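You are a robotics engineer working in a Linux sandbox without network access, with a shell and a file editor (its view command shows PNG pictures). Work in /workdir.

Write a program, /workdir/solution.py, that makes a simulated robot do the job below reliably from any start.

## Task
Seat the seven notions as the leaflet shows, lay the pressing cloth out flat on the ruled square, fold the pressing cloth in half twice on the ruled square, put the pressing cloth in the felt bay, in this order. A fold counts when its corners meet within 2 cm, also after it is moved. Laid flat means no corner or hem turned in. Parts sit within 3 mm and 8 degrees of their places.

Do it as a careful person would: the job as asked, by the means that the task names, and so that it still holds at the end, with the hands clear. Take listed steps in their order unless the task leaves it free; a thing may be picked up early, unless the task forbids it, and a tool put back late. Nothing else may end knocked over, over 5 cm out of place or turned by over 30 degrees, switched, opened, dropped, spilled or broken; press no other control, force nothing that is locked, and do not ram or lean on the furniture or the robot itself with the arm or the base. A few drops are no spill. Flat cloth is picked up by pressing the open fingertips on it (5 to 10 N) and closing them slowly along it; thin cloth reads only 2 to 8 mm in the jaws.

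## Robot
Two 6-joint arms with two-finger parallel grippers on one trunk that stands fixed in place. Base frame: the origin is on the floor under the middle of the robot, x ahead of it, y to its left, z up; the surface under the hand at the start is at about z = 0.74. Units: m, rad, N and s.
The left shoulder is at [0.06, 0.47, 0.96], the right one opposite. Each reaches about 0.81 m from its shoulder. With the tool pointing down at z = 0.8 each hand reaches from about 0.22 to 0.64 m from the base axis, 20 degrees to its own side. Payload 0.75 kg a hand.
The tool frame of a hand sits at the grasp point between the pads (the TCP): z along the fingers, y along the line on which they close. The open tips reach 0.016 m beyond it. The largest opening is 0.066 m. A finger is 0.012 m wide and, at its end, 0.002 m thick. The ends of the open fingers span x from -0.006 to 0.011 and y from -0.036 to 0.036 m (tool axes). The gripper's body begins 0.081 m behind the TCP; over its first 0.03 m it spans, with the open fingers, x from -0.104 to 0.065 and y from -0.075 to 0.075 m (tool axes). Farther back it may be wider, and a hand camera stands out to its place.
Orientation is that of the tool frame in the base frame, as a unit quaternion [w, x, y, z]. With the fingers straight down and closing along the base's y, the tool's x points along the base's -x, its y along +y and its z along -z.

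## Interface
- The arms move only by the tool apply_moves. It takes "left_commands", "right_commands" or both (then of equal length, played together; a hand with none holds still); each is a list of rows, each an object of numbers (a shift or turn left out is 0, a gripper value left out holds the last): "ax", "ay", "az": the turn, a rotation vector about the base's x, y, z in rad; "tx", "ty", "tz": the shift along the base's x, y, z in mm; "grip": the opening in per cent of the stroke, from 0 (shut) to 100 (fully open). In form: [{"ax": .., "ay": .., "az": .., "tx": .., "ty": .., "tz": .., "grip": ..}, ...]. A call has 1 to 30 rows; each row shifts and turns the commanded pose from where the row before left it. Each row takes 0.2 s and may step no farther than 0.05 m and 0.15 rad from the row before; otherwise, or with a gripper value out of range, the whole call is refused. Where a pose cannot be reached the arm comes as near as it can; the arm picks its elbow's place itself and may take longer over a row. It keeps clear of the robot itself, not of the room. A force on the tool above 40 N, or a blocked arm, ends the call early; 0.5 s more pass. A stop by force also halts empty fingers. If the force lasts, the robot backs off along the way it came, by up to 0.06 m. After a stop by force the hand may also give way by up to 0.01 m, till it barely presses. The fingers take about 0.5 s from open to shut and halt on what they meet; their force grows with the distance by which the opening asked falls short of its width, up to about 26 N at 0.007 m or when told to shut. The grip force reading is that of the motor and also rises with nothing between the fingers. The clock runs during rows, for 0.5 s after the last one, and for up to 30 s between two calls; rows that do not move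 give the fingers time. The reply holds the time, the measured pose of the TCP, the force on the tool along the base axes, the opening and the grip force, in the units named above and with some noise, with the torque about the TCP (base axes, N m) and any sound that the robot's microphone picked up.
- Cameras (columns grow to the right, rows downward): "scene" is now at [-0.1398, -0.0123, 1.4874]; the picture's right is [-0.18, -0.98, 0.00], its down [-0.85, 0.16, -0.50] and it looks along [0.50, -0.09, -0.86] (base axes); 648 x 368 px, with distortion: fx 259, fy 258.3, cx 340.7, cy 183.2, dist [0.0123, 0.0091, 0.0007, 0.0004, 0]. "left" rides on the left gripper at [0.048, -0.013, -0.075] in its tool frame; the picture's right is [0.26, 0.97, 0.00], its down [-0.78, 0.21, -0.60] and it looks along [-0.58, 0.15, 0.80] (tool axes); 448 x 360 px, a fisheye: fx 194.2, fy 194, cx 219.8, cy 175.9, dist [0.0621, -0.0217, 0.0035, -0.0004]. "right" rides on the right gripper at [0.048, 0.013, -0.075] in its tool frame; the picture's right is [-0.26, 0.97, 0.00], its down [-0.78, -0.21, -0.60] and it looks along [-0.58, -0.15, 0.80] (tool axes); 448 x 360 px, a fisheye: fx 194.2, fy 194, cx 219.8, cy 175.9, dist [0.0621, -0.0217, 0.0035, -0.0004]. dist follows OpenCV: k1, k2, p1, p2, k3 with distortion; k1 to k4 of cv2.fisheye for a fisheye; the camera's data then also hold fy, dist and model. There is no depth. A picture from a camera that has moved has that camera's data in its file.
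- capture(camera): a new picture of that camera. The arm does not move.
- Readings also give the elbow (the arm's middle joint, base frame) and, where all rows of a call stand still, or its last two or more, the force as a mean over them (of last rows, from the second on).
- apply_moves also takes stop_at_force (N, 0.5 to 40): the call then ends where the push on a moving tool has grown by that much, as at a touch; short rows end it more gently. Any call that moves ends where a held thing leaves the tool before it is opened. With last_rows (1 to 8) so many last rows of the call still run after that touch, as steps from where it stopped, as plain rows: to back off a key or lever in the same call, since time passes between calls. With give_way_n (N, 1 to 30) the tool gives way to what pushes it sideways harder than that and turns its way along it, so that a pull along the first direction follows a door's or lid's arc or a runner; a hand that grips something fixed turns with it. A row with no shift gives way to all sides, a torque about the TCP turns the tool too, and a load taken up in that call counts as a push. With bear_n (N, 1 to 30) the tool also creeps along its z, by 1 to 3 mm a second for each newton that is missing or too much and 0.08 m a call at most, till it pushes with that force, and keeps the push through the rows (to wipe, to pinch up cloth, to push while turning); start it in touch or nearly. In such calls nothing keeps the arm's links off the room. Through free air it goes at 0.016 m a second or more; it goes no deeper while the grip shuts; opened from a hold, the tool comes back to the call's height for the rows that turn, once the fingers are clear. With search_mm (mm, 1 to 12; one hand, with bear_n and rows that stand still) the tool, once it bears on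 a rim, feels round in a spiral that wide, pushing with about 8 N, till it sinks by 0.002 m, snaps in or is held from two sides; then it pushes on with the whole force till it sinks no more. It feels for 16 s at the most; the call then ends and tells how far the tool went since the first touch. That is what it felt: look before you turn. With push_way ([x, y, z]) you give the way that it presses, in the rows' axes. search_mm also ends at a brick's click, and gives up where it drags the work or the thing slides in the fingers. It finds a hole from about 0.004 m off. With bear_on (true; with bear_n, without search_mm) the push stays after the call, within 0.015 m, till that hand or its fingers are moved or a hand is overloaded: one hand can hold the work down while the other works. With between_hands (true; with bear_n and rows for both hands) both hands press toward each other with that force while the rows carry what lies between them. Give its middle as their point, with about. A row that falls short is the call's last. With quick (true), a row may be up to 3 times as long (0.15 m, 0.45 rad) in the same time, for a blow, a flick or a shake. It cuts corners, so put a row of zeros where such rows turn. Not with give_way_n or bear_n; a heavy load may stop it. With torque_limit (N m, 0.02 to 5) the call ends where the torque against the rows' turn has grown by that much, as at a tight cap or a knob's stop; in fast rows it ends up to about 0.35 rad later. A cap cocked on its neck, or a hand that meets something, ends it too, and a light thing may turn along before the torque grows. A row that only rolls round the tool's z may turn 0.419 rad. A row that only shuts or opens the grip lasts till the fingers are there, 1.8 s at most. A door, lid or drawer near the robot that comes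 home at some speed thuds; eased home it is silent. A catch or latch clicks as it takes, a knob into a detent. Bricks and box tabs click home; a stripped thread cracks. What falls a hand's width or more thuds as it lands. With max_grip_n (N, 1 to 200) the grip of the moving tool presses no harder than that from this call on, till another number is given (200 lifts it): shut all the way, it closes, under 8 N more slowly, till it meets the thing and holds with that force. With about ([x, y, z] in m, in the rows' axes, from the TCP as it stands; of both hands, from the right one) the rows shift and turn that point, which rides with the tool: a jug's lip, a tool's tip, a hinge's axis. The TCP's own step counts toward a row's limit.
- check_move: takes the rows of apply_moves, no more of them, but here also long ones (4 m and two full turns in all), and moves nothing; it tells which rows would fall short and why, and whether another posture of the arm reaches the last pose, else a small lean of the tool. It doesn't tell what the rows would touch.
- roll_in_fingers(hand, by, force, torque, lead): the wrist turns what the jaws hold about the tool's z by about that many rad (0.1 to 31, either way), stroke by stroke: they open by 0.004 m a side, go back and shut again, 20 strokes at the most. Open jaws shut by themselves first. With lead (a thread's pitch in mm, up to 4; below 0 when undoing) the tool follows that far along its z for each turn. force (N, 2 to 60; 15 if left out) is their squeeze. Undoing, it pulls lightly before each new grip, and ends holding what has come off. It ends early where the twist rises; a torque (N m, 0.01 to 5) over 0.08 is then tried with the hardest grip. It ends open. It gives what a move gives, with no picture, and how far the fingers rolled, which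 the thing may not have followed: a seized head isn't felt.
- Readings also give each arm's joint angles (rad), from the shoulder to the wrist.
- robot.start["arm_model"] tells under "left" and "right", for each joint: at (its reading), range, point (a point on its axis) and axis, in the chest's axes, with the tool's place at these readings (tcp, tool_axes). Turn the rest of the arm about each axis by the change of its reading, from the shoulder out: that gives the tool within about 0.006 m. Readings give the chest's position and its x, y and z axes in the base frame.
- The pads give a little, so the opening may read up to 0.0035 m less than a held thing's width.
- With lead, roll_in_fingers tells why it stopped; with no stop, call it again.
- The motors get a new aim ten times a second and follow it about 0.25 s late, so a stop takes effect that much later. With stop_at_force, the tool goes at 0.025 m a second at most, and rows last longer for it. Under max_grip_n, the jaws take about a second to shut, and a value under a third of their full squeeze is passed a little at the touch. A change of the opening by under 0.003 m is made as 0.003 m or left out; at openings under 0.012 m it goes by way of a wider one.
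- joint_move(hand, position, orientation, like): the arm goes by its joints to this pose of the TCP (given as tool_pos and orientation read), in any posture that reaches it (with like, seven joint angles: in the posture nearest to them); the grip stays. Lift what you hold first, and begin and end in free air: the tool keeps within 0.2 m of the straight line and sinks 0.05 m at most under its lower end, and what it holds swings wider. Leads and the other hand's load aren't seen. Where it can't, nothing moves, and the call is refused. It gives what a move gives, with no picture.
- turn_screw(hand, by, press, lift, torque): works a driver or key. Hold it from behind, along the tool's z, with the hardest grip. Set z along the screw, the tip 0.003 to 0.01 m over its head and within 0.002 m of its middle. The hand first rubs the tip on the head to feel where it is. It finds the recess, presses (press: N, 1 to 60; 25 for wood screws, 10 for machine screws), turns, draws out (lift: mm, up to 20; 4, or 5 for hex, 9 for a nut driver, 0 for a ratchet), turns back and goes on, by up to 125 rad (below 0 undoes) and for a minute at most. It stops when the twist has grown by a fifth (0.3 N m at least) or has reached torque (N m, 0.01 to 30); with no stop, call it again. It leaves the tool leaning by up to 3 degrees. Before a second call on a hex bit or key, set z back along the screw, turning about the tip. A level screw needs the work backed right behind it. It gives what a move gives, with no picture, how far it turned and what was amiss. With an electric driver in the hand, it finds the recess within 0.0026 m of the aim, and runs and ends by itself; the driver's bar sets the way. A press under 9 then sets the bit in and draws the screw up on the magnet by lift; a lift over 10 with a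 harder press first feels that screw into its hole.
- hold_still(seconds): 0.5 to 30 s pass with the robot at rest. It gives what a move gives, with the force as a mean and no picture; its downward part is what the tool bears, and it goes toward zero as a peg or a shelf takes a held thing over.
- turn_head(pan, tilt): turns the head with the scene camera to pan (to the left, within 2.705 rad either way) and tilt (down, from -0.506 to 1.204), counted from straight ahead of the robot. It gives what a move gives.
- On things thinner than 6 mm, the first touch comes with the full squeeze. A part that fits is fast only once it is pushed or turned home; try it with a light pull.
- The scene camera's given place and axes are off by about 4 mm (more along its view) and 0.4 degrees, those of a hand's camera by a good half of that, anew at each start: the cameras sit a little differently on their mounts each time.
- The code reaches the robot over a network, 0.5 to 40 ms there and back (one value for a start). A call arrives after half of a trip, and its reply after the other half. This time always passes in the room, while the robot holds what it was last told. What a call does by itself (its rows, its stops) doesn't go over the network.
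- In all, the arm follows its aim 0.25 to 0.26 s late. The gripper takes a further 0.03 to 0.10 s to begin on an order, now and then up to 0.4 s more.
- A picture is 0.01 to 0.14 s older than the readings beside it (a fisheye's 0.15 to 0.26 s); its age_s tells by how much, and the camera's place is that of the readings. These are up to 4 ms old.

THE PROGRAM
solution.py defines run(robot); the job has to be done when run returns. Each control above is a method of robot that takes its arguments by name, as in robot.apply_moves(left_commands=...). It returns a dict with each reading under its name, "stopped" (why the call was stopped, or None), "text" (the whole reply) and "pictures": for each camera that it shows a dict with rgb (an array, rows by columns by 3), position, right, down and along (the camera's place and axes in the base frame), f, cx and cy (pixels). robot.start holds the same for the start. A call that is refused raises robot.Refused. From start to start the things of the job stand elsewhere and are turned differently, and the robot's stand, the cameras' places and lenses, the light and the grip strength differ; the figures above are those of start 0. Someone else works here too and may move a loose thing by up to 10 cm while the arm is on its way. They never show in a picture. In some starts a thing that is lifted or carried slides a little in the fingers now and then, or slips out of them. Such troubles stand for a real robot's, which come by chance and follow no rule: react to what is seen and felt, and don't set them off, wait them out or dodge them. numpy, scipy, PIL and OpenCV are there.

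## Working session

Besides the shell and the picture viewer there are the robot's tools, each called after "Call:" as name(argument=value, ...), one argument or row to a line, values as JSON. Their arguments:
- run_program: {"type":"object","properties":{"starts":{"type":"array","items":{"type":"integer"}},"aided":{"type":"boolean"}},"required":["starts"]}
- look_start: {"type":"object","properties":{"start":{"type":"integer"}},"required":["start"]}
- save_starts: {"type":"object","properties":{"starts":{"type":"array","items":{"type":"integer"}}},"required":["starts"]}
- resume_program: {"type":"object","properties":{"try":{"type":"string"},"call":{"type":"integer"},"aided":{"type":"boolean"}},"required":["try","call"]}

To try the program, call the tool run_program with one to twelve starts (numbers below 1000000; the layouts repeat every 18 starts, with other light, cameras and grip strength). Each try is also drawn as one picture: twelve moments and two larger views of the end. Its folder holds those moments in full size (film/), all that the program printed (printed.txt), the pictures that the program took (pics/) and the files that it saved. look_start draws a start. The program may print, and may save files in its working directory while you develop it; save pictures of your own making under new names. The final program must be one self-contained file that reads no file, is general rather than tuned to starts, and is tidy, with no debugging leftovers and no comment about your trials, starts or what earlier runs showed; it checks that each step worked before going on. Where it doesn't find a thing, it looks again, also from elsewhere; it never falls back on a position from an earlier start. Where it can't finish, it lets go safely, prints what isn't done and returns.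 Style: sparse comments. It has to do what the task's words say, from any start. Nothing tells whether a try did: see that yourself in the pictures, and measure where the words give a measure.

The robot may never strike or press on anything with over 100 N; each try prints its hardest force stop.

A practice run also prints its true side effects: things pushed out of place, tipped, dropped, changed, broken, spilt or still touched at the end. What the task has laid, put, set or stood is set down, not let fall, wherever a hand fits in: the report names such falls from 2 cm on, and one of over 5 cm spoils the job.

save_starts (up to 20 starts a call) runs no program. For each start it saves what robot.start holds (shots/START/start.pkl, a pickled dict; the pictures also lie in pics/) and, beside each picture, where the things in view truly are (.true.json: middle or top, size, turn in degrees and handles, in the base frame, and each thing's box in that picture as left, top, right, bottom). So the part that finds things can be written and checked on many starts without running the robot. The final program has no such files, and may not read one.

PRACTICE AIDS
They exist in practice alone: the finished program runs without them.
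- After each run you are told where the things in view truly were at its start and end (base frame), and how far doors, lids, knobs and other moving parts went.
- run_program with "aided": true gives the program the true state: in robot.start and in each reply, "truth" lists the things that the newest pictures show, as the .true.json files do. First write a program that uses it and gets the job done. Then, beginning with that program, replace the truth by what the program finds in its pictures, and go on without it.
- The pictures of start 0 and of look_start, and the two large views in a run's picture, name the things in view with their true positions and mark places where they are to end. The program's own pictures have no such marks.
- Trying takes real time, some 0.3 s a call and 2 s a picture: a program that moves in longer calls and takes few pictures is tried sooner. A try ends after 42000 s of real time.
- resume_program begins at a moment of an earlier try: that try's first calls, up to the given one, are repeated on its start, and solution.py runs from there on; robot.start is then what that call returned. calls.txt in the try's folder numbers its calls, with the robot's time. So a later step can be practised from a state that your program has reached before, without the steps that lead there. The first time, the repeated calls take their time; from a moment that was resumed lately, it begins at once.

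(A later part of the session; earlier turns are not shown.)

```bash
cd /workdir && cat src/b_robot.py
```

```text
JOINTS = [0, 1, 3, 4, 5, 6]
PLAY = np.array([5.0, 10.0, 9.0, 1.0, 2.0, 2.0]) * 1e-3
STIFFNESS = np.array([60.0, 220.0, 250.0, 25.0, 25.0, 10.0])
# Joint zeros, sag of shoulder and elbow, tool offset, base offset and base yaw.
ARM_SPREAD = np.r_[np.radians([1.5, 1, 1, 4, 3, 3]), 0.01, 0.02, [0.001] * 3, [0.006] * 3, 0.006, 0.006, 0.002, 0.006]
PAD = np.array([0.003, 0.0, 0.0])
TIP = 0.016
OPENING = 0.066
REACH = 0.575
FINGER_OUTLINE = np.array([[-0.0115, 0.0356, -0.0141], [-0.0009, 0.0326, 0.0153],
                           [0.0089, 0.0329, 0.016], [0.0119, 0.0438, -0.0027]])
BODY = np.array([[-0.107, -0.075, -0.21], [0.062, 0.075, -0.081]])
PLATFORM = Solid(flat_pose(0, 0, 0), [-0.5, -0.8, -0.2], [0.172, 0.8, 0.095])


def hand_points(width):
    """Points on the fingers and on the gripper's body, in the frame of the pads."""
    back, across, outer, side = lattice(np.r_[0:0.04:0.004, 0.04:0.1:0.01], [0, 0.5, 1], [0, 0.5, 1], [-1, 1]).T
    fingers = np.c_[(0.006 + 0.15 * back) * across - (0.004 + 0.36 * back) * (1 - across),
                    side * (width / 2 + outer * np.minimum(0.002 + 0.48 * back, 0.042)), TIP - back]
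    return np.r_[fingers, lattice(*(np.linspace(a, b, n) for a, b, n in zip(*BODY, (9, 8, 3))))]


def clearance(pose, width, solids):
    points = pose(hand_points(width))
    return min(solid.gap(points) for solid in solids)


def tool_axes(yaw, lean=(0.0, 0.0)):
    """Fingers down with the camera looking toward yaw, then leaning so that they point along lean."""
    return turn([lean[1], -lean[0], 0.0]) @ turn(UP * yaw) @ DOWN


def yaw_and_lean(R):
    angle = np.arccos(np.clip(-R[2, 2], -1, 1))
    lean = unit(R[:2, 2]) * angle
    return bearing(-(turn([-lean[1], lean[0], 0.0]) @ R)[:, 0]), lean


class Arm:
    """An arm whose true pose is learnt from its camera; poses are those of the middle of its pads."""

    def __init__(self, name, start):
        model, chest = start["arm_model"][name], np.array(start["chest position"])
        self.name, self.side = name, 1 if name == "left" else -1
        self.zero = np.array(model["at"])[JOINTS]
        self.limits = np.array(model["range"])[JOINTS]
        self.pivots = np.array(model["point"])[JOINTS] + chest
        self.axes = unit(np.array(model["axis"])[JOINTS])
        u, _, v = np.linalg.svd(np.array(model["tool_axes"]).T)
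        self.rest = Pose(np.array(model["tcp"]) + chest, u @ v)
        self.shoulder = self.pivots[1]
        self.errors, self.doubt = np.zeros(len(ARM_SPREAD)), np.diag(ARM_SPREAD ** 2)
        self.mount_error = np.zeros(3)
        self.slack, self.strain = np.zeros(6), np.zeros(6)
        self.read(start)

    def read(self, reply):
        w, x, y, z = reply[self.name + "_orientation"]
        self.reading = Pose(reply[self.name + "_tool_pos"], Rotation.from_quat([x, y, z, w]).as_matrix())
        angles = np.array(reply[self.name + "_joint angles"])[JOINTS]
        self.q = self.solve(self.reading, angles, lambda q: self.nominal(q)[0])
        self.pose = self.true(self.q)
        self.width = reply[self.name + "_grip_width"]
        self.force = np.array(reply[self.name + "_force"])

    def nominal(self, q):
        R, t, axes, pivots = np.eye(3), np.zeros(3), [], []
        for axis, pivot, angle in zip(self.axes, self.pivots, q - self.zero):
            axes.append(R @ axis)
            pivots.append(R @ pivot + t)
            R = R @ turn(axis * angle)
            t = pivots[-1] - R @ pivot
        pose = Pose(t, R) * self.rest
        return pose, np.vstack([np.cross(axes, pose.p - np.array(pivots)).T, np.array(axes).T])

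    def true(self, q, errors=None):
        e = self.errors if errors is None else errors
        bent = q + e[:6]
        bent[1:3] += e[6:8] * self.nominal(q)[1][2, 1:3]
        return Pose(e[14:17], turn(UP * e[17])) * self.nominal(bent)[0] * Pose(e[8:11] + PAD, turn(e[11:14]))

    def solve(self, goal, q, forward=None):
        forward = forward or self.true
        for _ in range(12):
            miss = forward(q).twist_to(goal)
            if length(miss) < 2e-5:
                break
            J = self.nominal(q)[1]
            q = q + np.clip(np.linalg.solve(J.T @ J + 1e-5 * np.eye(6), J.T @ miss), -0.4, 0.4)
        return q

    def learn(self, twist, info):
        slope = np.stack([self.pose.twist_to(self.true(self.q, self.errors + 1e-5 * e)) / 1e-5
                          for e in np.eye(len(self.errors))], 1)
        info = info @ np.linalg.inv(np.eye(6) + np.diag([0.0005 ** 2] * 3 + [0.002 ** 2] * 3) @ info)
        self.doubt = np.linalg.inv(np.linalg.inv(self.doubt) + slope.T @ info @ slope)
        self.errors = self.errors + self.doubt @ slope.T @ info @ twist
        self.doubt += np.diag((ARM_SPREAD / 50) ** 2)
        self.pose = self.true(self.q)

    def outward(self, p):
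        return bearing(np.asarray(p)[:2] - self.shoulder[:2])

    def lean_to_reach(self, p, limit=REACH):
        """The least outward lean with which the pads get to p."""
        way = heading(self.outward(p))
        for angle in np.radians(np.arange(0, 90, 1.0)):
            if length(p - 0.2 * (way * np.sin(angle) - UP * np.cos(angle)) - self.shoulder) < limit:
                break
        return way[:2] * angle

    def over(self, p, yaw=None):
        p = np.array(p, float)
        return Pose(p, tool_axes(self.outward(p) if yaw is None else yaw, self.lean_to_reach(p)))

    def reaches(self, pose, limit=REACH + 0.008):
        return length(pose([0, 0, -0.2]) - self.shoulder) < limit

    def solid(self):
        return Solid(self.pose, *BODY)

    def between(self, a, b, part):
        (yaw_a, lean_a), (yaw_b, lean_b) = yaw_and_lean(a.R), yaw_and_lean(b.R)
        yaw_a, yaw_b = (self.outward(p) + wrap(yaw - self.outward(p)) for p, yaw in ((a.p, yaw_a), (b.p, yaw_b)))
        return Pose(a.p + (b.p - a.p) * part, tool_axes(yaw_a + (yaw_b - yaw_a) * part, lean_a + (lean_b - lean_a) * part))

    def rows(self, poses, loads):
        """Rows through these poses that press down with these loads and take up the joints' friction."""
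        rows, q, slack = [], self.q, self.slack
        last = self.nominal(q + slack + self.strain)[0]
        for pose, load in zip(poses, loads):
            ahead = self.solve(pose, q)
            slack = np.clip(slack + np.clip(8 * (ahead - q), -1.2 * PLAY, 1.2 * PLAY), -PLAY, PLAY)
            self.strain = -load * self.nominal(ahead)[1][2] / STIFFNESS
            q, command = ahead, self.nominal(ahead + slack + self.strain)[0]
            step = last.twist_to(command)
            step /= max(1, length(step[:3]) / 0.049, length(step[3:]) / 0.148)
            last = last.nudged(step)
            rows.append(dict(zip(("tx", "ty", "tz", "ax", "ay", "az"), map(float, step * [1e3, 1e3, 1e3, 1, 1, 1]))))
        return rows, q + slack


class Rig:
    def __init__(self, robot):
        self.robot = robot
        self.left, self.right = self.arms = [Arm(name, robot.start) for name in ("left", "right")]
        self.scene_fix = Pose(np.zeros(3), np.eye(3))
        self.gains = {camera: np.ones(3) for camera in ("scene", "left", "right")}
        self.mat = None
        self.fixtures = []
        self.cloth_y = 0.0

    def take(self, reply):
        for arm in self.arms:
            arm.read(reply)
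        self.reply = reply
        return not reply["stopped"] and "out of reach" not in reply["text"]

    def play(self, paths, grips=None, loads=0.0, **options):
        """Runs one pose a row for each arm; False if the call stopped or fell short."""
        count = len(next(iter(paths.values())))
        for first in range(0, count, 30):
            commands, aims = {}, {}
            for arm, poses in paths.items():
                rows, aims[arm] = arm.rows(poses[first:first + 30], np.broadcast_to(loads, count)[first:])
                if grips and arm in grips:
                    for row, width in zip(rows, np.broadcast_to(grips[arm], count)[first:]):
                        row["grip"] = float(np.clip(100 * width / OPENING, 0, 100))
                commands[arm.name + "_commands"] = rows
            done = self.take(self.robot.apply_moves(**commands, **options))
            for arm, aim in aims.items():
                arm.slack, arm.strain = np.clip(aim - arm.q, -PLAY, PLAY) * done, arm.strain * done
            if not done:
                return False
        return True

    def move(self, routes, step=0.03, grips=None, **options):
        """Takes the arms together along lists of waypoints, easing in and out."""
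        routes = {arm: [arm.pose] + (route if isinstance(route, list) else [route]) for arm, route in routes.items()}
        legs = []
        for i in range(len(next(iter(routes.values()))) - 1):
            size = 1e-4
            for arm, route in routes.items():
                swing = 4 * length(route[i].twist_to(arm.between(route[i], route[i + 1], 0.25))[3:])
                size = max(size, length(route[i + 1].p - route[i].p) / step, swing / min(0.11, 8 * step))
            legs.append(size)
        marks = np.r_[0, np.cumsum(legs)]
        speeds = np.ones(int(np.ceil(marks[-1])))
        if marks[-1] * step > 0.012 and step > 0.006:
            speeds = np.r_[0.4, speeds, 0.5, 0.2, 0.05]
        places = np.interp(np.cumsum(speeds) / speeds.sum() * marks[-1], marks, np.arange(len(marks)))
        paths = {arm: [arm.between(route[i], route[i + 1], t - i) for t in places for i in [min(int(t), len(legs) - 1)]]
                 for arm, route in routes.items()}
        return self.play(paths, grips, **options)

    def settle(self, goals, within=0.001, tries=8):
        for _ in range(tries):
            misses = {arm: arm.pose.twist_to(goal) for arm, goal in goals.items()}
            off = {arm: goals[arm] for arm, miss in misses.items() if length(miss[:3]) > within or length(miss[3:]) > 0.015}
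            if not off:
                return True
            if not self.move(off, step=0.01):
                return False
        return False

    def go(self, arm, route, step=0.03, width=None, within=0.004):
        route = route if isinstance(route, list) else [route]
        done = self.move({arm: route}, step, None if width is None else {arm: width})
        if done:
            self.settle({arm: route[-1]}, within)
        return done

    def grip(self, widths, rows=1, **options):
        """Takes the fingers to these openings, evenly over the rows."""
        commands = {arm.name + "_commands": [{"grip": float(np.clip(100 * w / OPENING, 0, 100))}
                                             for w in np.linspace(arm.width, width, rows + 1)[1:]]
                    for arm, width in widths.items()}
        return self.take(self.robot.apply_moves(**commands, **options))

    def let_go(self, arms, width, rows=3):
        for _ in range(3):
            self.grip({arm: width for arm in arms}, rows)
            if all(arm.width > width - 0.004 for arm in arms):
                return

    def pause(self, seconds=0.5):
        self.take(self.robot.hold_still(seconds=seconds))

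    def look(self, arm):
        self.pause()
        view = View(self.robot.capture(camera=arm.name)["pictures"][arm.name], self.gains[arm.name])
        view.mount = (arm.reading.inverse() * view.pose).shifted(-PAD - arm.mount_error)
        return view.placed(arm.pose * view.mount)

    def scene(self):
        view = View(self.robot.capture(camera="scene")["pictures"]["scene"], self.gains["scene"])
        return view.placed(self.scene_fix * view.pose)

    def park(self, *arms):
        routes = {}
        for arm in arms:
            rest = arm.over([0.33, arm.side * 0.5, 1.02], 0.0)
            if length(rest.p - arm.pose.p) > 0.03:
                routes[arm] = [arm.pose.shifted(UP * np.clip(0.9 - arm.pose.p[2], 0, 0.2)), rest]
        if routes:
            self.move(routes, step=0.035)


def fingers_offset(view):
    """How far the open fingers lie from where the camera's given mount puts them."""
    curves = []
    for side in (1, -1):
        corners = FINGER_OUTLINE * [1, side, 1] - PAD
        for a, b, count in zip(corners, corners[1:], (14, 6, 14)):
            ends = [a + (b - a) * 0.15, b - (b - a) * 0.15]
            curves.append(segment(*ends[::-side], count))
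    points, along = joined(curves)
    view, grey = view.placed(view.mount), view.rgb.mean(-1) / 255
    fit = Fit(lambda x: (view.project(points + x), view.project(points + x + 1e-4 * along)),
              lambda uv: rise(sample(grey, uv)), [0.003] * 3, [12, 8, 4, 2], least=0.08)
    return fit.x if fit.good.mean() > 0.7 else None
```

```bash
cd /workdir && cat src/c_mat.py src/d_cloth_sight.py
```

```text
MAT = np.array([0.36, 0.38])
MAT_COLOUR = np.array([0.81, 1.0, 0.89])
MAT_LINES = joined([segment(*(np.array([[t, -0.5, 0], [t, 0.5, 0]])[:, order] * np.r_[MAT, 1]), 32)
                    for t in np.arange(-3, 4) / 8 for order in ([0, 1, 2], [1, 0, 2])])


def ruled_lines(rgb, size=7):
    """Where a picture is green, and how strongly pale lines stand out on that green."""
    smooth = blur(rgb, 0.8)
    ground = cv2.morphologyEx(smooth, cv2.MORPH_OPEN, np.ones((size, size), np.uint8))
    r, g, b = np.moveaxis(ground, -1, 0)
    green = ((g > 1.02 * r) & (g > 1.02 * b) & (2 * g > 1.1 * (r + b)) & (g > 60) & (r > 0.55 * g)).astype(np.float32)
    return green, (smooth[..., 0] - r) / (g + 20) * cv2.erode(green, np.ones((3, 3), np.uint8))


def along_ridges(ridges):
    return lambda uv: ndimage.gaussian_filter1d(sample(ridges, uv), 1.5, axis=1)


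def find_mat(view):
    green, ridges = ruled_lines(view.rgb, 5)
    plan = Plan((0.0, 0.95), (-0.7, 0.5), 0.004)
    seen = plan.draw(view, green)
    lines = blur(np.clip(plan.draw(view, ridges) / 0.05, 0, 1), 1.0)
    stencil = Plan((-0.26, 0.261), (-0.26, 0.261), 0.004)
    best = (0, None)
    for yaw in np.radians(np.arange(-30, 31, 2)):
        local = flat_pose(0, 0, yaw).local(stencil.points)[..., :2] / MAT
        edge = np.abs(local).max(-1)
        area = np.where(edge < 0.5, 1, -1.0 * (edge < 0.55)).astype(np.float32)
        ruled = ((np.abs(wrap(local, 1 / 8)).min(-1) < 0.01) & (edge < 0.48)).astype(np.float32)
        rating = cv2.filter2D(seen, -1, area, borderType=0) + cv2.filter2D(lines, -1, ruled, borderType=0)
        _, top, _, place = cv2.minMaxLoc(rating)
        if top > best[0]:
            best = (top, np.r_[plan.point(place)[:2], yaw])
    if best[0] < 3000:
        return None
    points, along = MAT_LINES

    def curves(x):
        mat = flat_pose(*(best[1] + x))
        return view.project(mat(points)), view.project(mat(points + 1e-4 * along))

    fit = Fit(curves, along_ridges(ridges), [0.01, 0.01, 0.05], [4, 3, 2], least=0.015)
    return flat_pose(*(best[1] + fit.x)) if np.isfinite(fit.miss).sum() > 120 else None


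def fit_on_mat(view, mat, pivot, spread, spans, start=None):
    """The twist about the pivot that brings a view's camera into line with the mat's ruling."""
    points, along = mat(MAT_LINES[0]), MAT_LINES[1] @ mat.R.T
    hold = Pose(pivot, np.eye(3))
    mount = hold.inverse() * view.pose

    def curves(x):
        moved = view.placed(hold.nudged(x) * mount)
        return moved.project(points), moved.project(points + 1e-4 * along)

    if not hasattr(view, "ridges"):
        view.green, view.ridges = ruled_lines(view.rgb, 7 if view.fisheye else 5)
    fit = Fit(curves, along_ridges(view.ridges), spread, spans, start, least=0.03 if view.fisheye else 0.015)
    fit.view = view.placed(hold.nudged(fit.x) * mount)
    return fit


def first_fit_on_mat(view, mat, pivot):
    """As fit_on_mat, for an arm that may be several degrees off."""
    view.green, view.ridges = ruled_lines(view.rgb)
    near = blur(np.clip(view.ridges / 0.1, 0, 1), 3)
    cells = (np.array(list(itertools.product(range(-5, 5), range(-5, 5)))) + 0.5) / 8
    centres, inside = mat(np.c_[cells * MAT, np.zeros(len(cells))]), np.abs(cells).max(1) < 0.5
    hold, points = Pose(pivot, np.eye(3)), mat(MAT_LINES[0])
    mount = hold.inverse() * view.pose

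    def on_green(moved):
        return sample(view.green, moved.project(centres)) @ np.where(inside, 1, -1)

    def rating(x):
        moved = view.placed(hold.nudged(x) * mount)
        return sample(near, moved.project(points)).sum() + on_green(moved)

    shifts = [np.zeros(3)] + [0.012 * heading(a) for a in np.arange(4) * np.pi / 2]
    starts = [np.r_[shift, np.radians(angles)] for shift in shifts
              for angles in itertools.product(np.arange(-9, 10, 3), repeat=3)]
    fits = [fit_on_mat(view, mat, pivot, [0.015] * 3 + [0.1] * 3, [12, 8, 5, 3, 2], x)
            for x in sorted(starts, key=rating)[-8:]]
    return max(fits, key=lambda fit: fit.good.sum() + 5 * on_green(fit.view) - 4 * (length(fit.x[:3]) / 0.008) ** 2)


def look_on_mat(rig, arm):
    """A picture whose camera is placed by the mat's ruling, from which the arm learns too."""
    view = rig.look(arm)
    fit = fit_on_mat(view, rig.mat, arm.pose.p, [0.004] * 3 + [0.02] * 3, [10, 6, 3, 2])
    fit.view.sure = fit.good.sum() > 70 and fit.good.sum() > 0.7 * np.isfinite(fit.miss).sum()
    if not fit.view.sure:
        view.sure = False
        return view
    arm.learn(fit.x, fit.info)
    return fit.view


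def white_balance(view, mat):
    cells = (np.array(list(itertools.product(range(-4, 4), repeat=2))) + 0.5) / 8
    uv = view.project(mat(np.c_[cells * MAT, np.zeros(len(cells))]))
    colour = np.median(sample(view.rgb, uv)[sample(view.green, uv) > 0.9], 0)
    return MAT_COLOUR * colour[1] / colour


def calibrate_scene(rig):
    for pan, tilt in ((-0.1, 0.9), (-0.25, 1.0), (0.1, 1.0), (-0.1, 0.75)):
        rig.take(rig.robot.turn_head(pan=pan, tilt=tilt))
        rig.pause()
        view = rig.scene()
        rig.mat = find_mat(view)
        if rig.mat is not None:
            fit = fit_on_mat(view, rig.mat, view.pose.p, [0.005, 0.005, 0.008] + [0.007] * 3, [3, 2, 2])
            rig.scene_fix = fit.view.pose * view.pose.inverse()
            rig.gains["scene"] = white_balance(fit.view, rig.mat)
            return fit.view
    raise Failed("the ruled square was not found")


def calibrate_arm(rig, arm):
    x, y = rig.mat.p[:2]
    near = np.clip(y + arm.side * 0.1, -0.3, 0.04) if arm.side < 0 else max(y + 0.12, 0.0)
    stations = [(x - 0.06, near, 0.97, -0.5), (x - 0.08, near - 0.03 * arm.side, 0.9, 0.0), (x, near, 0.9, -0.9)]
    known = 0
    for *p, swing in stations + [(a, b, c + 0.03, d + 0.3) for a, b, c, d in stations]:
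        rig.go(arm, arm.over(p, arm.outward(p) - arm.side * swing), width=OPENING, within=0.02)
        if known:
            known += look_on_mat(rig, arm).sure
        else:
            view = rig.look(arm)
            offset = fingers_offset(view)
            if offset is None:
                continue
            view.mount = view.mount.shifted(-offset)
            fit = first_fit_on_mat(view.placed(arm.pose * view.mount), rig.mat, arm.pose.p)
            if fit.good.sum() > 150 and length(fit.x[:3]) < 0.028:
                arm.mount_error, known = offset, 1
                arm.learn(fit.x, fit.info)
                rig.gains[arm.name] = white_balance(fit.view, rig.mat)
        if known == 3:
            return
    raise Failed(f"the {arm.name} camera could not be matched to the ruled square")
CLOTH = 0.3
CHECK = CLOTH / 8
BAND = 0.0165


def tints(rgb):
    """How green and how blue each pixel is, whatever its brightness."""
    r, g, b = np.moveaxis(rgb, -1, 0)
    level = (r + g + b) / 3 + 10
    return (g - (r + b) / 2) / level, (b - r) / level


def soft_step(x, width):
    return 0.5 + 0.5 * np.tanh(x / width)


def stripes(u, width):
    """1 on the gingham's blue bands; u runs from a hem that begins with a white one."""
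    return soft_step(BAND / 2 - np.abs(wrap(u + BAND / 2, CHECK)), width)


def find_checks(view, mat):
    """Where the cloth's blue checks lie, on the ruled square or off it."""
    plan = Plan(mat.p[0] + np.array([-0.25, 0.3]), mat.p[1] + np.array([-0.5, 0.7]), 0.003, TABLE + 0.008)
    rgb = plan.draw(view, blur(view.rgb, 0.6))
    blue, level = tints(rgb)[1].astype(np.float32), rgb.mean(-1)
    blue = np.where(level > 0.4 * np.median(level), np.maximum(blue, 0), 0).astype(np.float32)
    checks = (cv2.morphologyEx(blue, cv2.MORPH_TOPHAT, disc(6)) > 0.17) & (blue > 0.22)
    checks &= cv2.dilate(level, disc(5)) > 1.1 * np.median(level)
    count, parts = cv2.connectedComponents(cv2.dilate(checks.astype(np.uint8), disc(6)))
    spots = cv2.connectedComponents(checks.astype(np.uint8))[1]
    votes = [0] + [len(np.unique(spots[checks & (parts == i)])) for i in range(1, count)]
    return plan.points[checks & (parts == np.argmax(votes))] if max(votes) >= 6 else None


class Corner:
    """A corner of the cloth; blue tells for each of its two hems whether it begins with a blue band."""

    def __init__(self, p, hems, blue, misfit):
        self.p, self.hems, self.blue, self.misfit = p, hems, blue, misfit
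        self.inward = unit(unit(hems).sum(0))

    def next_to(self, other):
        return (sum(self.blue) + sum(other.blue)) % 2 == 1


class ClothMap:
    """The cloth on the ruled square, seen from above."""

    def __init__(self, view, mat, cell=0.0015):
        self.view, self.mat = view, mat
        self.plan = plan = Plan(mat.p[0] + np.array([-0.24, 0.24]), mat.p[1] + np.array([-0.25, 0.25]), cell, TABLE + 0.001)
        rgb = plan.draw(view, blur(view.rgb, 0.5))
        green, blue = tints(rgb)
        level = rgb.mean(-1)
        self.on_mat = (np.abs(mat.local(plan.points)[..., :2]) < MAT / 2 - 0.003).all(-1)
        bare = self.on_mat & (green > 0.11) & (level > 50)
        bright, tint = (np.median(level[bare]), np.median(green[bare])) if bare.sum() > 100 else (150, 0.16)
        self.seen = cv2.erode((level > 0.42 * bright).astype(np.uint8), disc(2)) > 0
        unruled = cv2.morphologyEx(np.where(self.seen, green, 0).astype(np.float32), cv2.MORPH_CLOSE, disc(2))
        self.cover = np.clip((0.75 - unruled / tint) / 0.55, 0, 1)
        self.blue = np.clip(blue * self.cover, -0.1, 1).astype(np.float32)
        checks = (self.blue > 0.25) & self.seen & (self.cover > 0.5)
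        beyond = cv2.dilate(checks.astype(np.uint8), disc(int(0.02 / cell))) > 0
        mask = np.where(self.on_mat, self.cover > 0.5, beyond) & self.seen
        count, parts = cv2.connectedComponents(cv2.morphologyEx(mask.astype(np.uint8), cv2.MORPH_OPEN, disc(2)))
        votes = np.bincount(parts[checks & self.on_mat], minlength=count) * (np.arange(count) > 0)
        self.mask = ndimage.binary_fill_holes((votes > 0.15 * votes.max())[parts])
        self.area = self.mask.sum() * cell ** 2
        self.layers = np.dstack([self.cover, self.blue, self.seen, self.seen & self.on_mat]).astype(np.float32)

    def corners(self, near=None, within=np.inf):
        found = []
        reach = int(0.02 / self.plan.cell)
        for outline in cv2.findContours(self.mask.astype(np.uint8), cv2.RETR_EXTERNAL, cv2.CHAIN_APPROX_NONE)[0]:
            points = self.plan.point(outline[:, 0])
            a, b = unit(np.roll(points, reach, 0) - points), unit(np.roll(points, -reach, 0) - points)
            sharp = ndimage.gaussian_filter1d((a * b).sum(1), 2, mode="wrap")
            inside = sample(self.mask.astype(np.float32), self.plan.index(points + 0.008 * unit(a + b))) > 0.5
            for i in np.flatnonzero((sharp == ndimage.maximum_filter1d(sharp, reach, mode="wrap")) & (sharp > -0.55) & inside):
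                if near is None or length(points[i] - near) < within:
                    found.append(self.match(points[i], unit(a[i] + b[i])))
        return sorted((c for c in found if c.misfit < 1.5), key=lambda c: c.misfit)

    def match(self, p, inward):
        """Fits the gingham's corner patterns to the outline's point p and keeps the best."""
        u, v = np.meshgrid(*[np.arange(-0.009, 0.056, 0.003)] * 2)
        weight = np.exp(-(np.maximum(u, 0) ** 2 + np.maximum(v, 0) ** 2) / (2 * 0.035 ** 2))
        soft = np.clip(1.0 * length(p - self.view.pose.p) / self.view.focal[0], 0.002, 0.004)
        wedge = soft_step(u, soft) * soft_step(v, soft)
        inner = weight * soft_step(u - 0.002, 0.001) * soft_step(v - 0.002, 0.001)
        angles = bearing(inward) + np.array([np.pi / 4, -np.pi / 4])

        def frame(x):
            return p - 0.002 * inward + np.r_[x[:2] * 0.005, 0], heading(angles + 0.15 * x[2:4]) * (1 + 0.07 * x[4:, None])

        def misses(x, pattern):
            origin, hems = frame(x)
            cover, blue, seen, known = np.moveaxis(sample(self.layers, self.plan.index(
                origin + u[..., None] * hems[0] + v[..., None] * hems[1])), -1, 0)
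            w = inner * seen + 1e-6
            blue, pattern = (z - np.average(z, weights=w) for z in (blue, pattern))
            blue, pattern = (z / np.sqrt((w * z * z).sum() + 1e-4) for z in (blue, pattern))
            outline = np.where(known > 0.5, cover - wedge, 0.25) * np.sqrt(weight / weight.sum()) * 5
            return np.r_[outline.ravel(), (1.3 * np.sqrt(w) * (blue - pattern)).ravel(), 0.1 * x]

        best = None
        for blue in itertools.product((0, 1), repeat=2):
            a, b = (stripes(z - BAND * k, soft) for z, k in zip((u, v), blue))
            x, cost = descend(lambda x: misses(x, a * b + 0.2 * (a + b)), np.zeros(6))
            if best is None or cost < best.misfit:
                best = Corner(*frame(x), blue, cost)
        return best
```

```bash
cd /workdir && cat src/g_cloth.py common.py e11.py x.sh build.py; cat dev.py
```

```text
INSET = 0.016
HALF_HOLD = 0.135


def surroundings(rig):
    leaflet = rig.mat * Pose([MAT[0] / 2, 0, 0], turn([0, 0.35, 0]))
    return [PLATFORM, Solid(leaflet, [0, -0.24, 0], [0.05, 0.26, 0.29])] + rig.fixtures


def touching(p, yaw, lean):
    """The pose in which both fingertips touch the level of p, on either side of it."""
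    R = tool_axes(yaw, lean * heading(yaw)[:2])
    return Pose(p - R @ [0.001, 0, TIP] + UP * 0.005 * abs(np.sin(lean)), R)


def pinch_pose(arm, p, ridge, width, solids, stray=0.45):
    """The easiest pose that pinches up a ridge through p, with its cost; None if there is none."""
    ridge = arm.outward(p) + wrap(ridge - arm.outward(p), np.pi)
    options = sorted(((lean ** 2 + 3 * off ** 2 + 0.1 * (ridge + off - arm.outward(p)) ** 2, ridge + off, lean)
                      for off in np.linspace(-stray, stray, 7) for lean in np.radians(np.arange(0, 39, 3.8))))
    for cost, yaw, lean in options:
        pose = touching(p, yaw, lean)
        if arm.reaches(pose) and clearance(pose, width, solids) > 0.008:
            pose.cost = cost
            return pose
    return None


def corner_pose(arm, corner, solids):
    return pinch_pose(arm, at_height(corner.p + INSET * corner.inward, TABLE), bearing(corner.inward), 0.04, solids)


def holds_cloth(arm):
    return 0.0007 < arm.width < 0.012


def pinch(rig, poses, width, lift=0.02):
    """Presses the open fingertips down at these poses, shuts them slowly and lifts."""
    above = {arm: pose.shifted(UP * 0.008) for arm, pose in poses.items()}
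    rig.move({arm: [pose.shifted(UP * 0.03), pose] for arm, pose in above.items()}, 0.02, dict.fromkeys(poses, width))
    rig.settle(above, 0.0015, 4)
    rig.play({arm: [pose.shifted(UP * z) for z in (0.005, 0.002, 0, 0, 0)] for arm, pose in poses.items()},
             loads=np.array([0, 0, 0, 3.5, 6.5]))
    if not rig.grip(dict.fromkeys(poses, 0.0), 8):
        rig.grip(dict.fromkeys(poses, 0.0), 4)
    rig.move({arm: arm.pose.shifted(UP * lift) for arm in poses}, 0.008)
    return all(holds_cloth(arm) for arm in poses)


def survey(rig):
    rig.park(*rig.arms)
    rig.pause()
    return ClothMap(rig.scene(), rig.mat)


def hover(rig, poses):
    """Takes open hands to where their cameras have these poses' fingertips in clear view."""
    routes = {}
    for arm, pose in poses.items():
        spot = pose.shifted(UP * 0.075)
        routes[arm] = [arm.pose.shifted(UP * np.clip(0.86 - arm.pose.p[2], 0, 0.2)), spot.shifted(UP * 0.05), spot]
    rig.move(routes, 0.035, dict.fromkeys(poses, OPENING))


def corner_near(rig, arm, p, within=0.03):
    corners = ClothMap(look_on_mat(rig, arm), rig.mat, 0.001).corners(p, within)
    return corners[0] if corners else None


def drag_onto_mat(rig):
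    """Pulls the cloth by its leading side until all of it lies on the ruled square."""
    mat = rig.mat
    for attempt in range(6):
        view = survey(rig).view
        checks = find_checks(view, mat)
        if checks is None:
            continue
        local = mat.local(checks)[:, :2]
        if (np.abs(local) < MAT / 2 - [0.02, 0.035]).all():
            return
        middle = checks.mean(0)
        goal = mat([-0.04, 0, 0]) if local[:, 1].max() < 0.3 else mat([0.05, 0.1, 0])
        way = unit(at_height(goal - middle, 0))
        front = checks[(checks - middle) @ way > np.percentile((checks - middle) @ way, 80)].mean(0)
        p = at_height(front + 0.012 * (attempt > 1) * heading(2.4 * attempt), TABLE)
        arm = rig.left if p[1] > 0 else rig.right
        pose = pinch_pose(arm, p, arm.outward(p), 0.055, surroundings(rig), 0.9)
        if pose is None:
            continue
        hover(rig, {arm: pose})
        if pinch(rig, {arm: pose}, 0.055):
            end = mat([-0.06, -0.12, 0.04])
            route = [mat([0.06, 0.17, 0.04])] if mat.local(p)[1] > 0.22 else []
            route += list(np.linspace((route or [at_height(p, end[2])])[-1], end, 12)[1:])
            route = [arm.over(q) for q in route if length(arm.lean_to_reach(q)) < 0.62]
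            rig.move({arm: route + [route[-1].shifted(-UP * 0.012)]}, 0.018)
        rig.let_go([arm], 0.05)


def held_at(rig, x, z, inward, half=HALF_HOLD):
    """Both hands with a hem, x ahead of the middle of the ruled square and z above it.

    inward is the angle from the x axis at which the diagonals run into the cloth from the held corners.
    """
    poses = {}
    for arm in rig.arms:
        p = rig.mat([x, rig.cloth_y + arm.side * half, z])
        lean = arm.lean_to_reach(p + UP * 0.01, REACH + 0.005)
        lean = lean if length(lean) > 0.25 else 0.25 * heading(arm.outward(p))[:2]
        yaw = arm.outward(p) + np.clip(wrap(arm.twist - arm.side * inward - arm.outward(p)), -1.6, 1.6)
        R = tool_axes(yaw, lean)
        poses[arm] = Pose(p - R @ [0, 0, TIP - 0.004], R)
    return poses


def carry_hem(rig, stations, step=0.018):
    stations = [held_at(rig, *station) for station in stations]
    return rig.move({arm: [station[arm] for station in stations] for arm in rig.arms}, step)


def take_two_corners(rig, corners):
    solids = surroundings(rig)
    options = []
    for a, b in itertools.permutations(corners, 2):
        poses = corner_pose(rig.left, a, solids), corner_pose(rig.right, b, solids)
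        if a.next_to(b) and None not in poses and a.p[1] > b.p[1] - 0.06:
            flipped = np.cross(b.p - a.p, a.inward + b.inward)[2] < 0
            options.append((a.misfit + b.misfit + poses[0].cost + poses[1].cost + 0.3 * flipped, a, b))
    if not options:
        return False
    _, a, b = min(options, key=lambda option: option[0])
    rig.way = 1 if np.cross(b.p - a.p, a.inward + b.inward)[2] < 0 else -1
    for arm, corner in ((rig.left, a), (rig.right, b)):
        pose = corner_pose(arm, corner, solids)
        if pose is None:
            return False
        hover(rig, {arm: pose})
        corner = corner_near(rig, arm, corner.p, 0.03 if arm is rig.left else 0.07)
        pose = corner and corner_pose(arm, corner, solids)
        if pose is None or not pinch(rig, {arm: pose}, 0.04):
            return False
        arm.twist = yaw_and_lean(pose.R)[0] - bearing(corner.inward)
        if arm is rig.left:
            if length(a.p - b.p) < 0.25 or a.p[1] - b.p[1] < 0.2:
                rig.move({arm: arm.over(b.p + 0.25 * unit(unit(a.p - b.p) + [0, 1.5, 0]) + UP * 0.05)}, 0.015)
            solids = solids + [arm.solid()]
    return True


def lay_out(rig):
    way = rig.way
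    inward = np.pi / 2 + way * np.pi / 4
    x = np.clip(rig.mat.local((rig.left.pose.p + rig.right.pose.p) / 2)[0], -0.1, 0.05)
    if not carry_hem(rig, [(x, 0.12, inward, 0.12), (x, 0.31, inward), (-way * 0.17, 0.31, inward)]):
        return False
    rig.pause(1.0)
    DEV('hang')
    for x,z in [(-0.17, 0.285), (-0.09, 0.235), (0.0,0.15),(0.11, 0.035), (0.125, 0.012)]:
        carry_hem(rig, [(way*x,z,inward)], 0.014); DEV('mid')
    return True
import sys
_scene=Rig.scene; _lom=look_on_mat
def _tag(): 
    f=sys._getframe(2)
    return f.f_code.co_name+'<'+f.f_back.f_code.co_name
def _s(rig):
    v=_scene(rig); keep('scene '+_tag(),v); return v
Rig.scene=_s
def look_on_mat(rig,arm):
    v=_lom(rig,arm); keep(arm.name[0].upper()+' '+_tag(),v,sure=v.sure); return v
def DEV(tag,cams=''):
    keep(tag,_scene(RIG)); t=SPY.truth.get('pressing cloth')
    for a in RIG.arms:
        if a.name[0] in cams: keep(a.name[0].upper()+' '+tag,RIG.look(a))
    if t: print(SPY.n,tag,(1e3*(np.array(t['own_corners'])-SPY.truth['ruled square']['top'])).round().astype(int).tolist(),t['lies_open'],t['top_z'],[a.width for a in RIG.arms])
def resume(robot):
    rig=Rig(robot); restore(rig,STATE); _scene(rig)
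    return rig,rig.left,rig.right
def begin(robot):
    rig=Rig(robot); L,R=rig.arms
    rig.park(L,R); calibrate_scene(rig); calibrate_arm(rig,R); rig.park(R); calibrate_arm(rig,L); mark(rig,'calibrated')
    return rig,L,R
def run(robot): devrun(robot,body)
_pinch=pinch; PICS=True
def pinch(rig,poses,*a,**k):
    r=_pinch(rig,poses,*a,**k)
    for arm,pose in poses.items():
        y,l=yaw_and_lean(pose.R)
        print(SPY.n,'pinch',arm.name,(1e3*rig.mat.local(pose([0,0,TIP]))).round(),'yaw',round(np.degrees(y)),'lean',round(np.degrees(length(l))),'drift',(1e3*(arm.pose.p-pose.p)).round(),'w',arm.width,r)
        if PICS: keep(arm.name[0].upper()+' pinched',rig.look(arm))
    return r
def body(robot):
    rig,L,R=resume(robot)
    C=survey(rig).corners(); print([(c.blue,round(c.misfit,2),(1e3*rig.mat.local(c.p)[:2]).round()) for c in C])
    ok=take_two_corners(rig,C); print('took',ok,rig.way); mark(rig,'took')
    if ok: lay_out(rig)
    rig.let_go(rig.arms,0.03); rig.park(L,R); DEV('laid'); mark(rig,'laid')
#!/bin/bash
cd /workdir; cat common.py $1 > e.py; python3 build.py e.py $2
import sys, glob, pickle
src="\n\n".join(open(f).read() for f in sorted(glob.glob('/workdir/src/*.py')))
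if len(sys.argv)>1:
    src+="\n\n"+open('/workdir/devhook.py').read()+"\n\n"
    if len(sys.argv)>2:
        S=pickle.load(open(glob.glob(f'/workdir/runs/{sys.argv[2]}*/log.pkl')[0],'rb'))[1]
        src+="STATE="+repr(S[max(S)])+"\n"
    src+=open(sys.argv[1]).read()
open('/workdir/solution.py','w').write(src)
compile(src,'solution','exec')
import glob, pickle, json, sys
def source(parts=None):
    return "\n\n".join(open(f).read() for f in sorted(glob.glob('/workdir/src/*.py')) if parts is None or f.split('/')[-1][0] in parts)
exec(compile(source(),'merged','exec'))
open('/workdir/view/merged.py','w').write(source())
from mont import montage
np.set_printoptions(precision=4,suppress=True,linewidth=170)
def loadpic(f):
    p=json.load(open(f[:-4]+'.json')); p['rgb']=cv2.imread(f)[:,:,::-1].copy(); return p
def show(f,rgb): cv2.imwrite('/workdir/view/'+f+'.png',np.ascontiguousarray(np.clip(rgb,0,255).astype(np.uint8)[:,:,::-1]))
def truth(s):
    t={}
    for c in ['scene','left','right']:
        for th in json.load(open(f'/workdir/shots/{s}/pics/000_{c}.true.json'))['things']: t[th['name']]=th
    return t
def shot(s): return pickle.load(open(f'/workdir/shots/{s}/start.pkl','rb'))
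def qR(q): return Rotation.from_quat([q[1],q[2],q[3],q[0]]).as_matrix()
def big(rgb,S): return cv2.resize(np.clip(rgb,0,255).astype(np.uint8),None,fx=S,fy=S,interpolation=cv2.INTER_CUBIC)
def dots(im,uv,S,col=(255,0,0),r=1):
    for u in np.reshape(uv,(-1,2)):
        if np.all(abs(u)<5000): cv2.circle(im,tuple((((u+0.5)*S-0.5)*16).astype(int)),int(r*16),col,-1,cv2.LINE_AA,4)
def views(run):
    L,S=pickle.load(open(glob.glob(f'/workdir/runs/{run}*/log.pkl')[0],'rb')); out=[]
    for d in L:
        v=View.__new__(View); v.rgb=cv2.imdecode(np.frombuffer(d['jpg'],np.uint8),1).astype(np.float32)/d.get('scale',1); v.pose=Pose(d['p'],d['R'])
        for k in d:
            if k not in ('p','R','jpg'): setattr(v,k,d[k])
        if 'mount' in d: v.mount=Pose(*d['mount'])
        v.mat=Pose(*d['mat']) if d.get('mat') else Pose(*S[max(S)]['mat']) if S else None
        out.append(v)
    return out
def topview(v,xs,ys,cell,z=TABLE): return Plan(xs,ys,cell,z).draw(v)[::-1,::-1].copy()
def label(im,t):
    im=np.ascontiguousarray(np.clip(im,0,255).astype(np.uint8)); cv2.putText(im,str(t),(3,14),0,0.45,(255,255,0),1); return im
def upright(v): return v.rgb[::-1,::-1] if v.fisheye else v.rgb
```

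```bash
cd /workdir && cat devhook.py cs.py sheet.py fs.py mont.py; ls runs; ls runs/021*; python3 -c "
import json
t=json.load(open('shots/3/pics/000_scene.true.json'))
print(json.dumps(t)[:6000])"
```

```text
import pickle, traceback, time
np.set_printoptions(precision=4,suppress=True,linewidth=170)
LOG=[]; RIG=None
_init=Rig.__init__
def _spy_init(s,r):
    global RIG
    _init(s,r); RIG=s
Rig.__init__=_spy_init
class Spy:
    def __init__(s,r): s.r=r; s.start=r.start; s.Refused=r.Refused; s.n=0; s.truth={}; s.note(r.start); s.clock=0
    def note(s,rep):
        for t in rep.get('truth',None) or []: s.truth[t['name']]=t
    def __getattr__(s,k):
        f=getattr(s.r,k)
        def g(**kw):
            rep=f(**kw); s.n+=1; s.note(rep); s.clock=rep.get('clock',s.clock)
            if k!='check_move' and (rep['stopped'] or 'out of reach' in rep['text']):
                print('   [call',s.n,'stop]',rep['stopped'],[l[:150] for l in rep['text'].split('\n') if 'out of reach' in l])
            if 'sound' in rep['text'] or 'heard' in rep['text']: print('   [call',s.n,']',[l[:150] for l in rep['text'].split('\n') if 'sound' in l or 'heard' in l])
            return rep
        return g
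def keep(tag,view,**extra):
    v=copy.copy(view); d=dict(tag=tag,scale=0.85,mat=None if RIG is None or RIG.mat is None else (RIG.mat.p,RIG.mat.R),call=SPY.n,jpg=cv2.imencode('.png',np.clip(v.rgb*0.85,0,255).round().astype(np.uint8))[1].tobytes(),p=v.pose.p,R=v.pose.R,focal=v.focal,centre=v.centre,dist=v.dist,fisheye=v.fisheye,truth=copy.deepcopy(SPY.truth),**extra)
    if hasattr(v,'mount'): d['mount']=(v.mount.p,v.mount.R)
    LOG.append(d)
def state(rig):
    return dict(mat=(rig.mat.p.tolist(),rig.mat.R.tolist()),fix=(rig.scene_fix.p.tolist(),rig.scene_fix.R.tolist()),gains={k:v.tolist() for k,v in rig.gains.items()},arms=[(a.errors.tolist(),a.doubt.tolist(),a.mount_error.tolist()) for a in rig.arms])
def restore(rig,s):
    rig.mat=Pose(*s['mat']); rig.scene_fix=Pose(*s['fix']); rig.gains.update({k:np.array(v) for k,v in s.get('gains',{}).items()})
    for a,(e,d,m) in zip(rig.arms,s['arms']): a.errors=np.array(e); a.doubt=np.array(d); a.mount_error=np.array(m); a.pose=a.true(a.q)
STATES={}
def mark(rig,tag):
    STATES[SPY.n]=state(rig); print('== call',SPY.n,'t',SPY.clock,tag)
def devrun(robot,body):
    global SPY
    SPY=Spy(robot)
    try: body(SPY)
    except Exception: print(traceback.format_exc()[-1500:])
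    pickle.dump((LOG,STATES),open('log.pkl','wb'))
from t_cloth import *
ims=[]
for r in sys.argv[1].split(','):
    for v in views(r):
        if 'calibrate' in v.tag: continue
        v.tag=v.tag.replace('survey<','').replace('corner_near<','')[:24]
        if v.tag.startswith(('hang','mid','raw')) : ims.append(label(cv2.resize(v.rgb[40:290,200:460],(433,416),interpolation=cv2.INTER_CUBIC),f'{v.call} {v.tag}'))
        elif v.fisheye and not hasattr(v,'sure'): ims.append(label(cv2.resize(upright(v)[:,36:411],(433,416)),f'{v.call} {v.tag}'))
        else: ims.append(draw(v))
if len(sys.argv)>2: ims=eval('ims['+sys.argv[2]+']')
show('a',montage(ims,5,0.85))
from dev import *
V=views(sys.argv[1]); a=sys.argv[2:]
if a and a[0]!='all': V=[v for v in V if any(v.tag.startswith(t) for t in a[0].split(','))]
cols=int(a[1]) if len(a)>1 else 4; sc=float(a[2]) if len(a)>2 else 1.0
if len(a)>3: V=eval('V['+a[3]+']')
ims=[]
for v in V:
    im=upright(v) if v.fisheye else topview(v,(0.16,0.16+0.54),(-0.6,0.6),0.0015)[:,176:624] if v.tag=='mid' else cv2.resize(v.rgb[60:340,150:520],(448,339),interpolation=cv2.INTER_CUBIC)
    ims.append(label(im,f'{v.call} {v.tag}'))
show('a',montage(ims,cols,sc))
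from dev import *
V=[v for r in sys.argv[1].split(',') for v in views(r) if v.fisheye and not hasattr(v,'sure')]
if len(sys.argv)>3: V=eval('V['+sys.argv[3]+']')
show('a',montage([label(big(upright(v)[150:310,130:330],1.4),f'{v.call} {v.tag}') for v in V],int(sys.argv[2]),1.0))
import sys, cv2, numpy as np
def montage(ims, cols, scale=1.0):
    h=max(i.shape[0] for i in ims); w=max(i.shape[1] for i in ims)
    ims=[cv2.copyMakeBorder(i,0,h-i.shape[0],0,w-i.shape[1],cv2.BORDER_CONSTANT) for i in ims]
    while len(ims)%cols: ims.append(np.zeros_like(ims[0]))
    m=np.vstack([np.hstack(ims[i:i+cols]) for i in range(0,len(ims),cols)])
    return cv2.resize(m,None,fx=scale,fy=scale,interpolation=cv2.INTER_CUBIC if scale>1 else cv2.INTER_AREA)
if __name__=='__main__':
    out,cols,scale,rot=sys.argv[1],int(sys.argv[2]),float(sys.argv[3]),int(sys.argv[4])
    ims=[]
    for f in sys.argv[5:]:
        im=cv2.imread(f)
        if rot and 'scene' not in f: im=im[::-1,::-1].copy()
        cv2.putText(im,f.split('/')[-1][:-4],(3,14),0,0.45,(0,255,255),1)
        ims.append(im)
    cv2.imwrite(out,montage(ims,cols,scale))
002_start1
003_start0
004_start0
004_start5
005_start0
006_start0
006_start3
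007_start0
008_start0
009_start0
010_start0
011_start0
012_start0
013_start0
014_start0
015_start0
016_start11
016_start3
017_start3
018_start3
019_start3
020_start3
021_start3
calls.txt
film
film.png
log.pkl
pics
printed.txt
solution.py
{"time_s": 0.0, "things": [{"name": "blue cotton reel", "centre": [0.334, 0.115, 0.764], "size": [0.032, 0.03, 0.04], "yaw": -46.0, "tilt": 0, "foot_top_z": [0.744, 0.784], "box": [277, 150, 287, 163]}, {"name": "red cotton reel", "centre": [0.315, 0.236, 0.764], "size": [0.032, 0.03, 0.04], "yaw": -20.0, "tilt": 0, "foot_top_z": [0.744, 0.784], "box": [243, 159, 256, 172]}, {"name": "black cotton reel", "centre": [0.345, 0.179, 0.764], "size": [0.032, 0.03, 0.04], "yaw": -22.0, "tilt": 0, "foot_top_z": [0.744, 0.784], "box": [259, 150, 271, 163]}, {"name": "tailors thimble", "centre": [0.392, 0.263, 0.755], "size": [0.021, 0.02, 0.023], "yaw": -48.0, "tilt": 0, "foot_top_z": [0.744, 0.767], "box": [240, 147, 247, 155]}, {"name": "round tape measure", "centre": [0.455, 0.065, 0.751], "size": [0.045, 0.045, 0.022], "yaw": -150.0, "tilt": 0, "foot_top_z": [0.74, 0.762], "box": [287, 126, 299, 137]}, {"name": "little pincushion", "centre": [0.266, 0.125, 0.763], "size": [0.038, 0.038, 0.038], "yaw": 104.0, "tilt": 0, "foot_top_z": [0.744, 0.782], "box": [275, 167, 287, 178]}, {"name": "chalk pen", "centre": [0.252, 0.062, 0.776], "size": [0.016, 0.016, 0.064], "yaw": -48.0, "tilt": 0, "foot_top_z": [0.744, 0.808], "box": [295, 166, 302, 177]}, {"name": "pressing cloth", "centre": [0.52, 0.241, 0.756], "corners": [[0.473, 0.346, 0.741], [0.461, 0.16, 0.748], [0.577, 0.143, 0.755], [0.589, 0.336, 0.741]], "top_z": 0.789, "own_corners": [[0.473, 0.346, 0.741], [0.46, 0.2, 0.74], [0.578, 0.187, 0.741], [0.589, 0.336, 0.741]], "lies_open": 0.3,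 "box": [224, 106, 276, 141]}, {"name": "ruled square", "top": [0.4, -0.18, 0.74], "size": [0.38, 0.36], "yaw": -90.0}, {"name": "felt bay", "top": [0.475, -0.515, 0.748], "size": [0.236, 0.216], "yaw": -90.0}, {"name": "pink notions tray", "centre": [0.312, 0.165, 0.746], "size": [0.27, 0.19, 0.012], "yaw": -90.0, "tilt": 0, "foot_top_z": [0.74, 0.752], "box": [234, 140, 309, 193]}, {"name": "leaflet", "centre": [0.701, -0.163, 0.873], "size": [0.42, 0.193, 0.265], "yaw": -93.0, "tilt": 0, "foot_top_z": [0.74, 1.005], "box": [277, 12, 387, 104]}, {"name": "wooden fitting tray", "centre": [0.41, -0.515, 0.758], "size": [0.25, 0.36, 0.036], "yaw": -90.0, "tilt": 0, "foot_top_z": [0.74, 0.776], "box": [390, 82, 476, 161]}]}
```

View /workdir/start0/pics/000_scene.png

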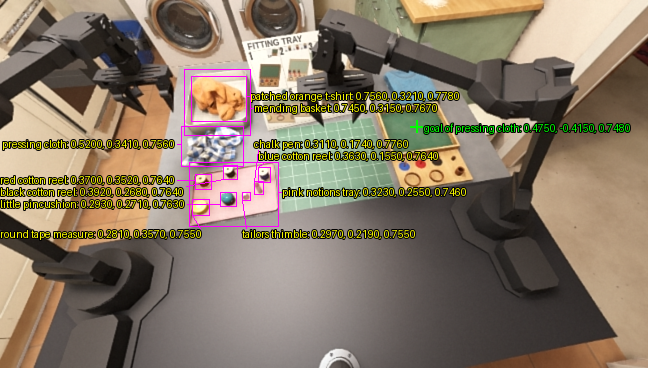

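```bash
cd /workdir && python3 - <<'E'
import re
p='src/b_robot.py'; s=open(p).read()
s=s.replace('''            arm.read(reply)
        self.reply = reply''','''            arm.read(reply)
            if reply["stopped"]:
                arm.slack, arm.strain = np.zeros(6), np.zeros(6)
        self.reply = reply''')
open(p,'w').write(s)
p='src/g_cloth.py'; s=open(p).read()
s=s.replace('INSET = 0.016','INSET = 0.022').replace('HALF_HOLD = 0.135','HALF_HOLD = 0.131').replace('bearing(corner.inward), 0.04, solids','bearing(corner.inward), 0.05, solids').replace('{arm: pose}, 0.04)','{arm: pose}, 0.05)')
open(p,'w').write(s)
E
cat t_cloth.py; ./x.sh e11.py 016_start3; grep -n "" runs/016_start3/printed.txt | head -20
```

```text
from dev import *
import time
def draw(v,mat=None,wb=False,S=1.3):
    mat=mat or v.mat
    if wb:
        v.green,_=ruled_lines(v.rgb)
        try: v.rgb=(v.rgb*white_balance(v,mat)).astype(np.float32)
        except Exception as e: print(e)
    t0=time.time(); M=ClothMap(v,mat); C=M.corners(); dt=time.time()-t0
    im=big(M.plan.draw(v)[::-1,::-1],S); H,W=M.mask.shape
    def px(p): return tuple(int(z) for z in ((np.array([W,H])-0.5-M.plan.index(p))*S))
    for c in cv2.findContours(big(M.mask[::-1,::-1]*255,S)//128,cv2.RETR_EXTERNAL,cv2.CHAIN_APPROX_NONE)[0]: cv2.drawContours(im,[c],-1,(255,0,255),1)
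    t=v.truth.get('pressing cloth')
    if t and 'ruled square' in v.truth:
        off=mat.p-v.truth['ruled square']['top']
        for c in t['own_corners']: cv2.circle(im,px(np.array(c)+off),3,(255,120,0),-1)
    for c in C:
        for h in c.hems: cv2.line(im,px(c.p),px(c.p+0.04*h),(255,0,0),1)
        cv2.putText(im,f'{c.blue[0]}{c.blue[1]} {c.misfit:.2f}',px(c.p-0.015*c.inward+[0,0.03,0]),0,0.45,(0,0,0),1)
    return label(im,f'{v.call} {v.tag} {M.area/0.09:.2f} {dt:.1f}s')
if __name__=='__main__':
    ims=[]
    for r in sys.argv[1].split(','):
        for v in views(r):
            if any(v.tag.startswith(t) for t in sys.argv[2].split(',')): ims.append(draw(v,wb=not hasattr(v,'scale')))
    if len(sys.argv)>3: ims=eval('ims['+sys.argv[3]+']')
    show('a',montage(ims,4,1.0))
1:== call 28 t 39.5 calibrated
2:   [call 37 stop] stopped in row 7 (left hand): the held thing left the tool; the commanded pose is now the measured one []
3:66 dragged [[48, 182, 1], [5, -7, 1], [-95, -122, 5], [161, -38, 1]] 0.49 0.774 [0.05, 0.0503]
4:== call 66 t 122.3 dragged
5:[((0, 0), np.float64(0.33), array([ 47., 182.])), ((0, 1), np.float64(0.44), array([163., -40.]))]
6:took True
7:91 hang [[159, 128, 302], [169, 95, 81], [186, -134, 64], [183, -118, 306]] 0.11 1.065 [0.002, 0.0017]
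8:94 down [[-149, 143, 7], [71, 82, 1], [79, -170, 23], [-127, -124, 1]] 0.82 0.763 [0.002, 0.0017]
9:97 laid [[-139, 140, 15], [68, 81, 1], [69, -181, 19], [-145, -142, 5]] 0.86 0.759 [0.0303, 0.0299]
10:== call 97 t 185.3 laid
11:[((1, 0), np.float64(1.39), array([-144.,  131.]))]
12:took False
13:101 laid [[-139, 140, 15], [68, 81, 1], [69, -181, 19], [-145, -142, 5]] 0.86 0.759 [0.0303, 0.0299]
14:== call 101 t 187.7 laid
```

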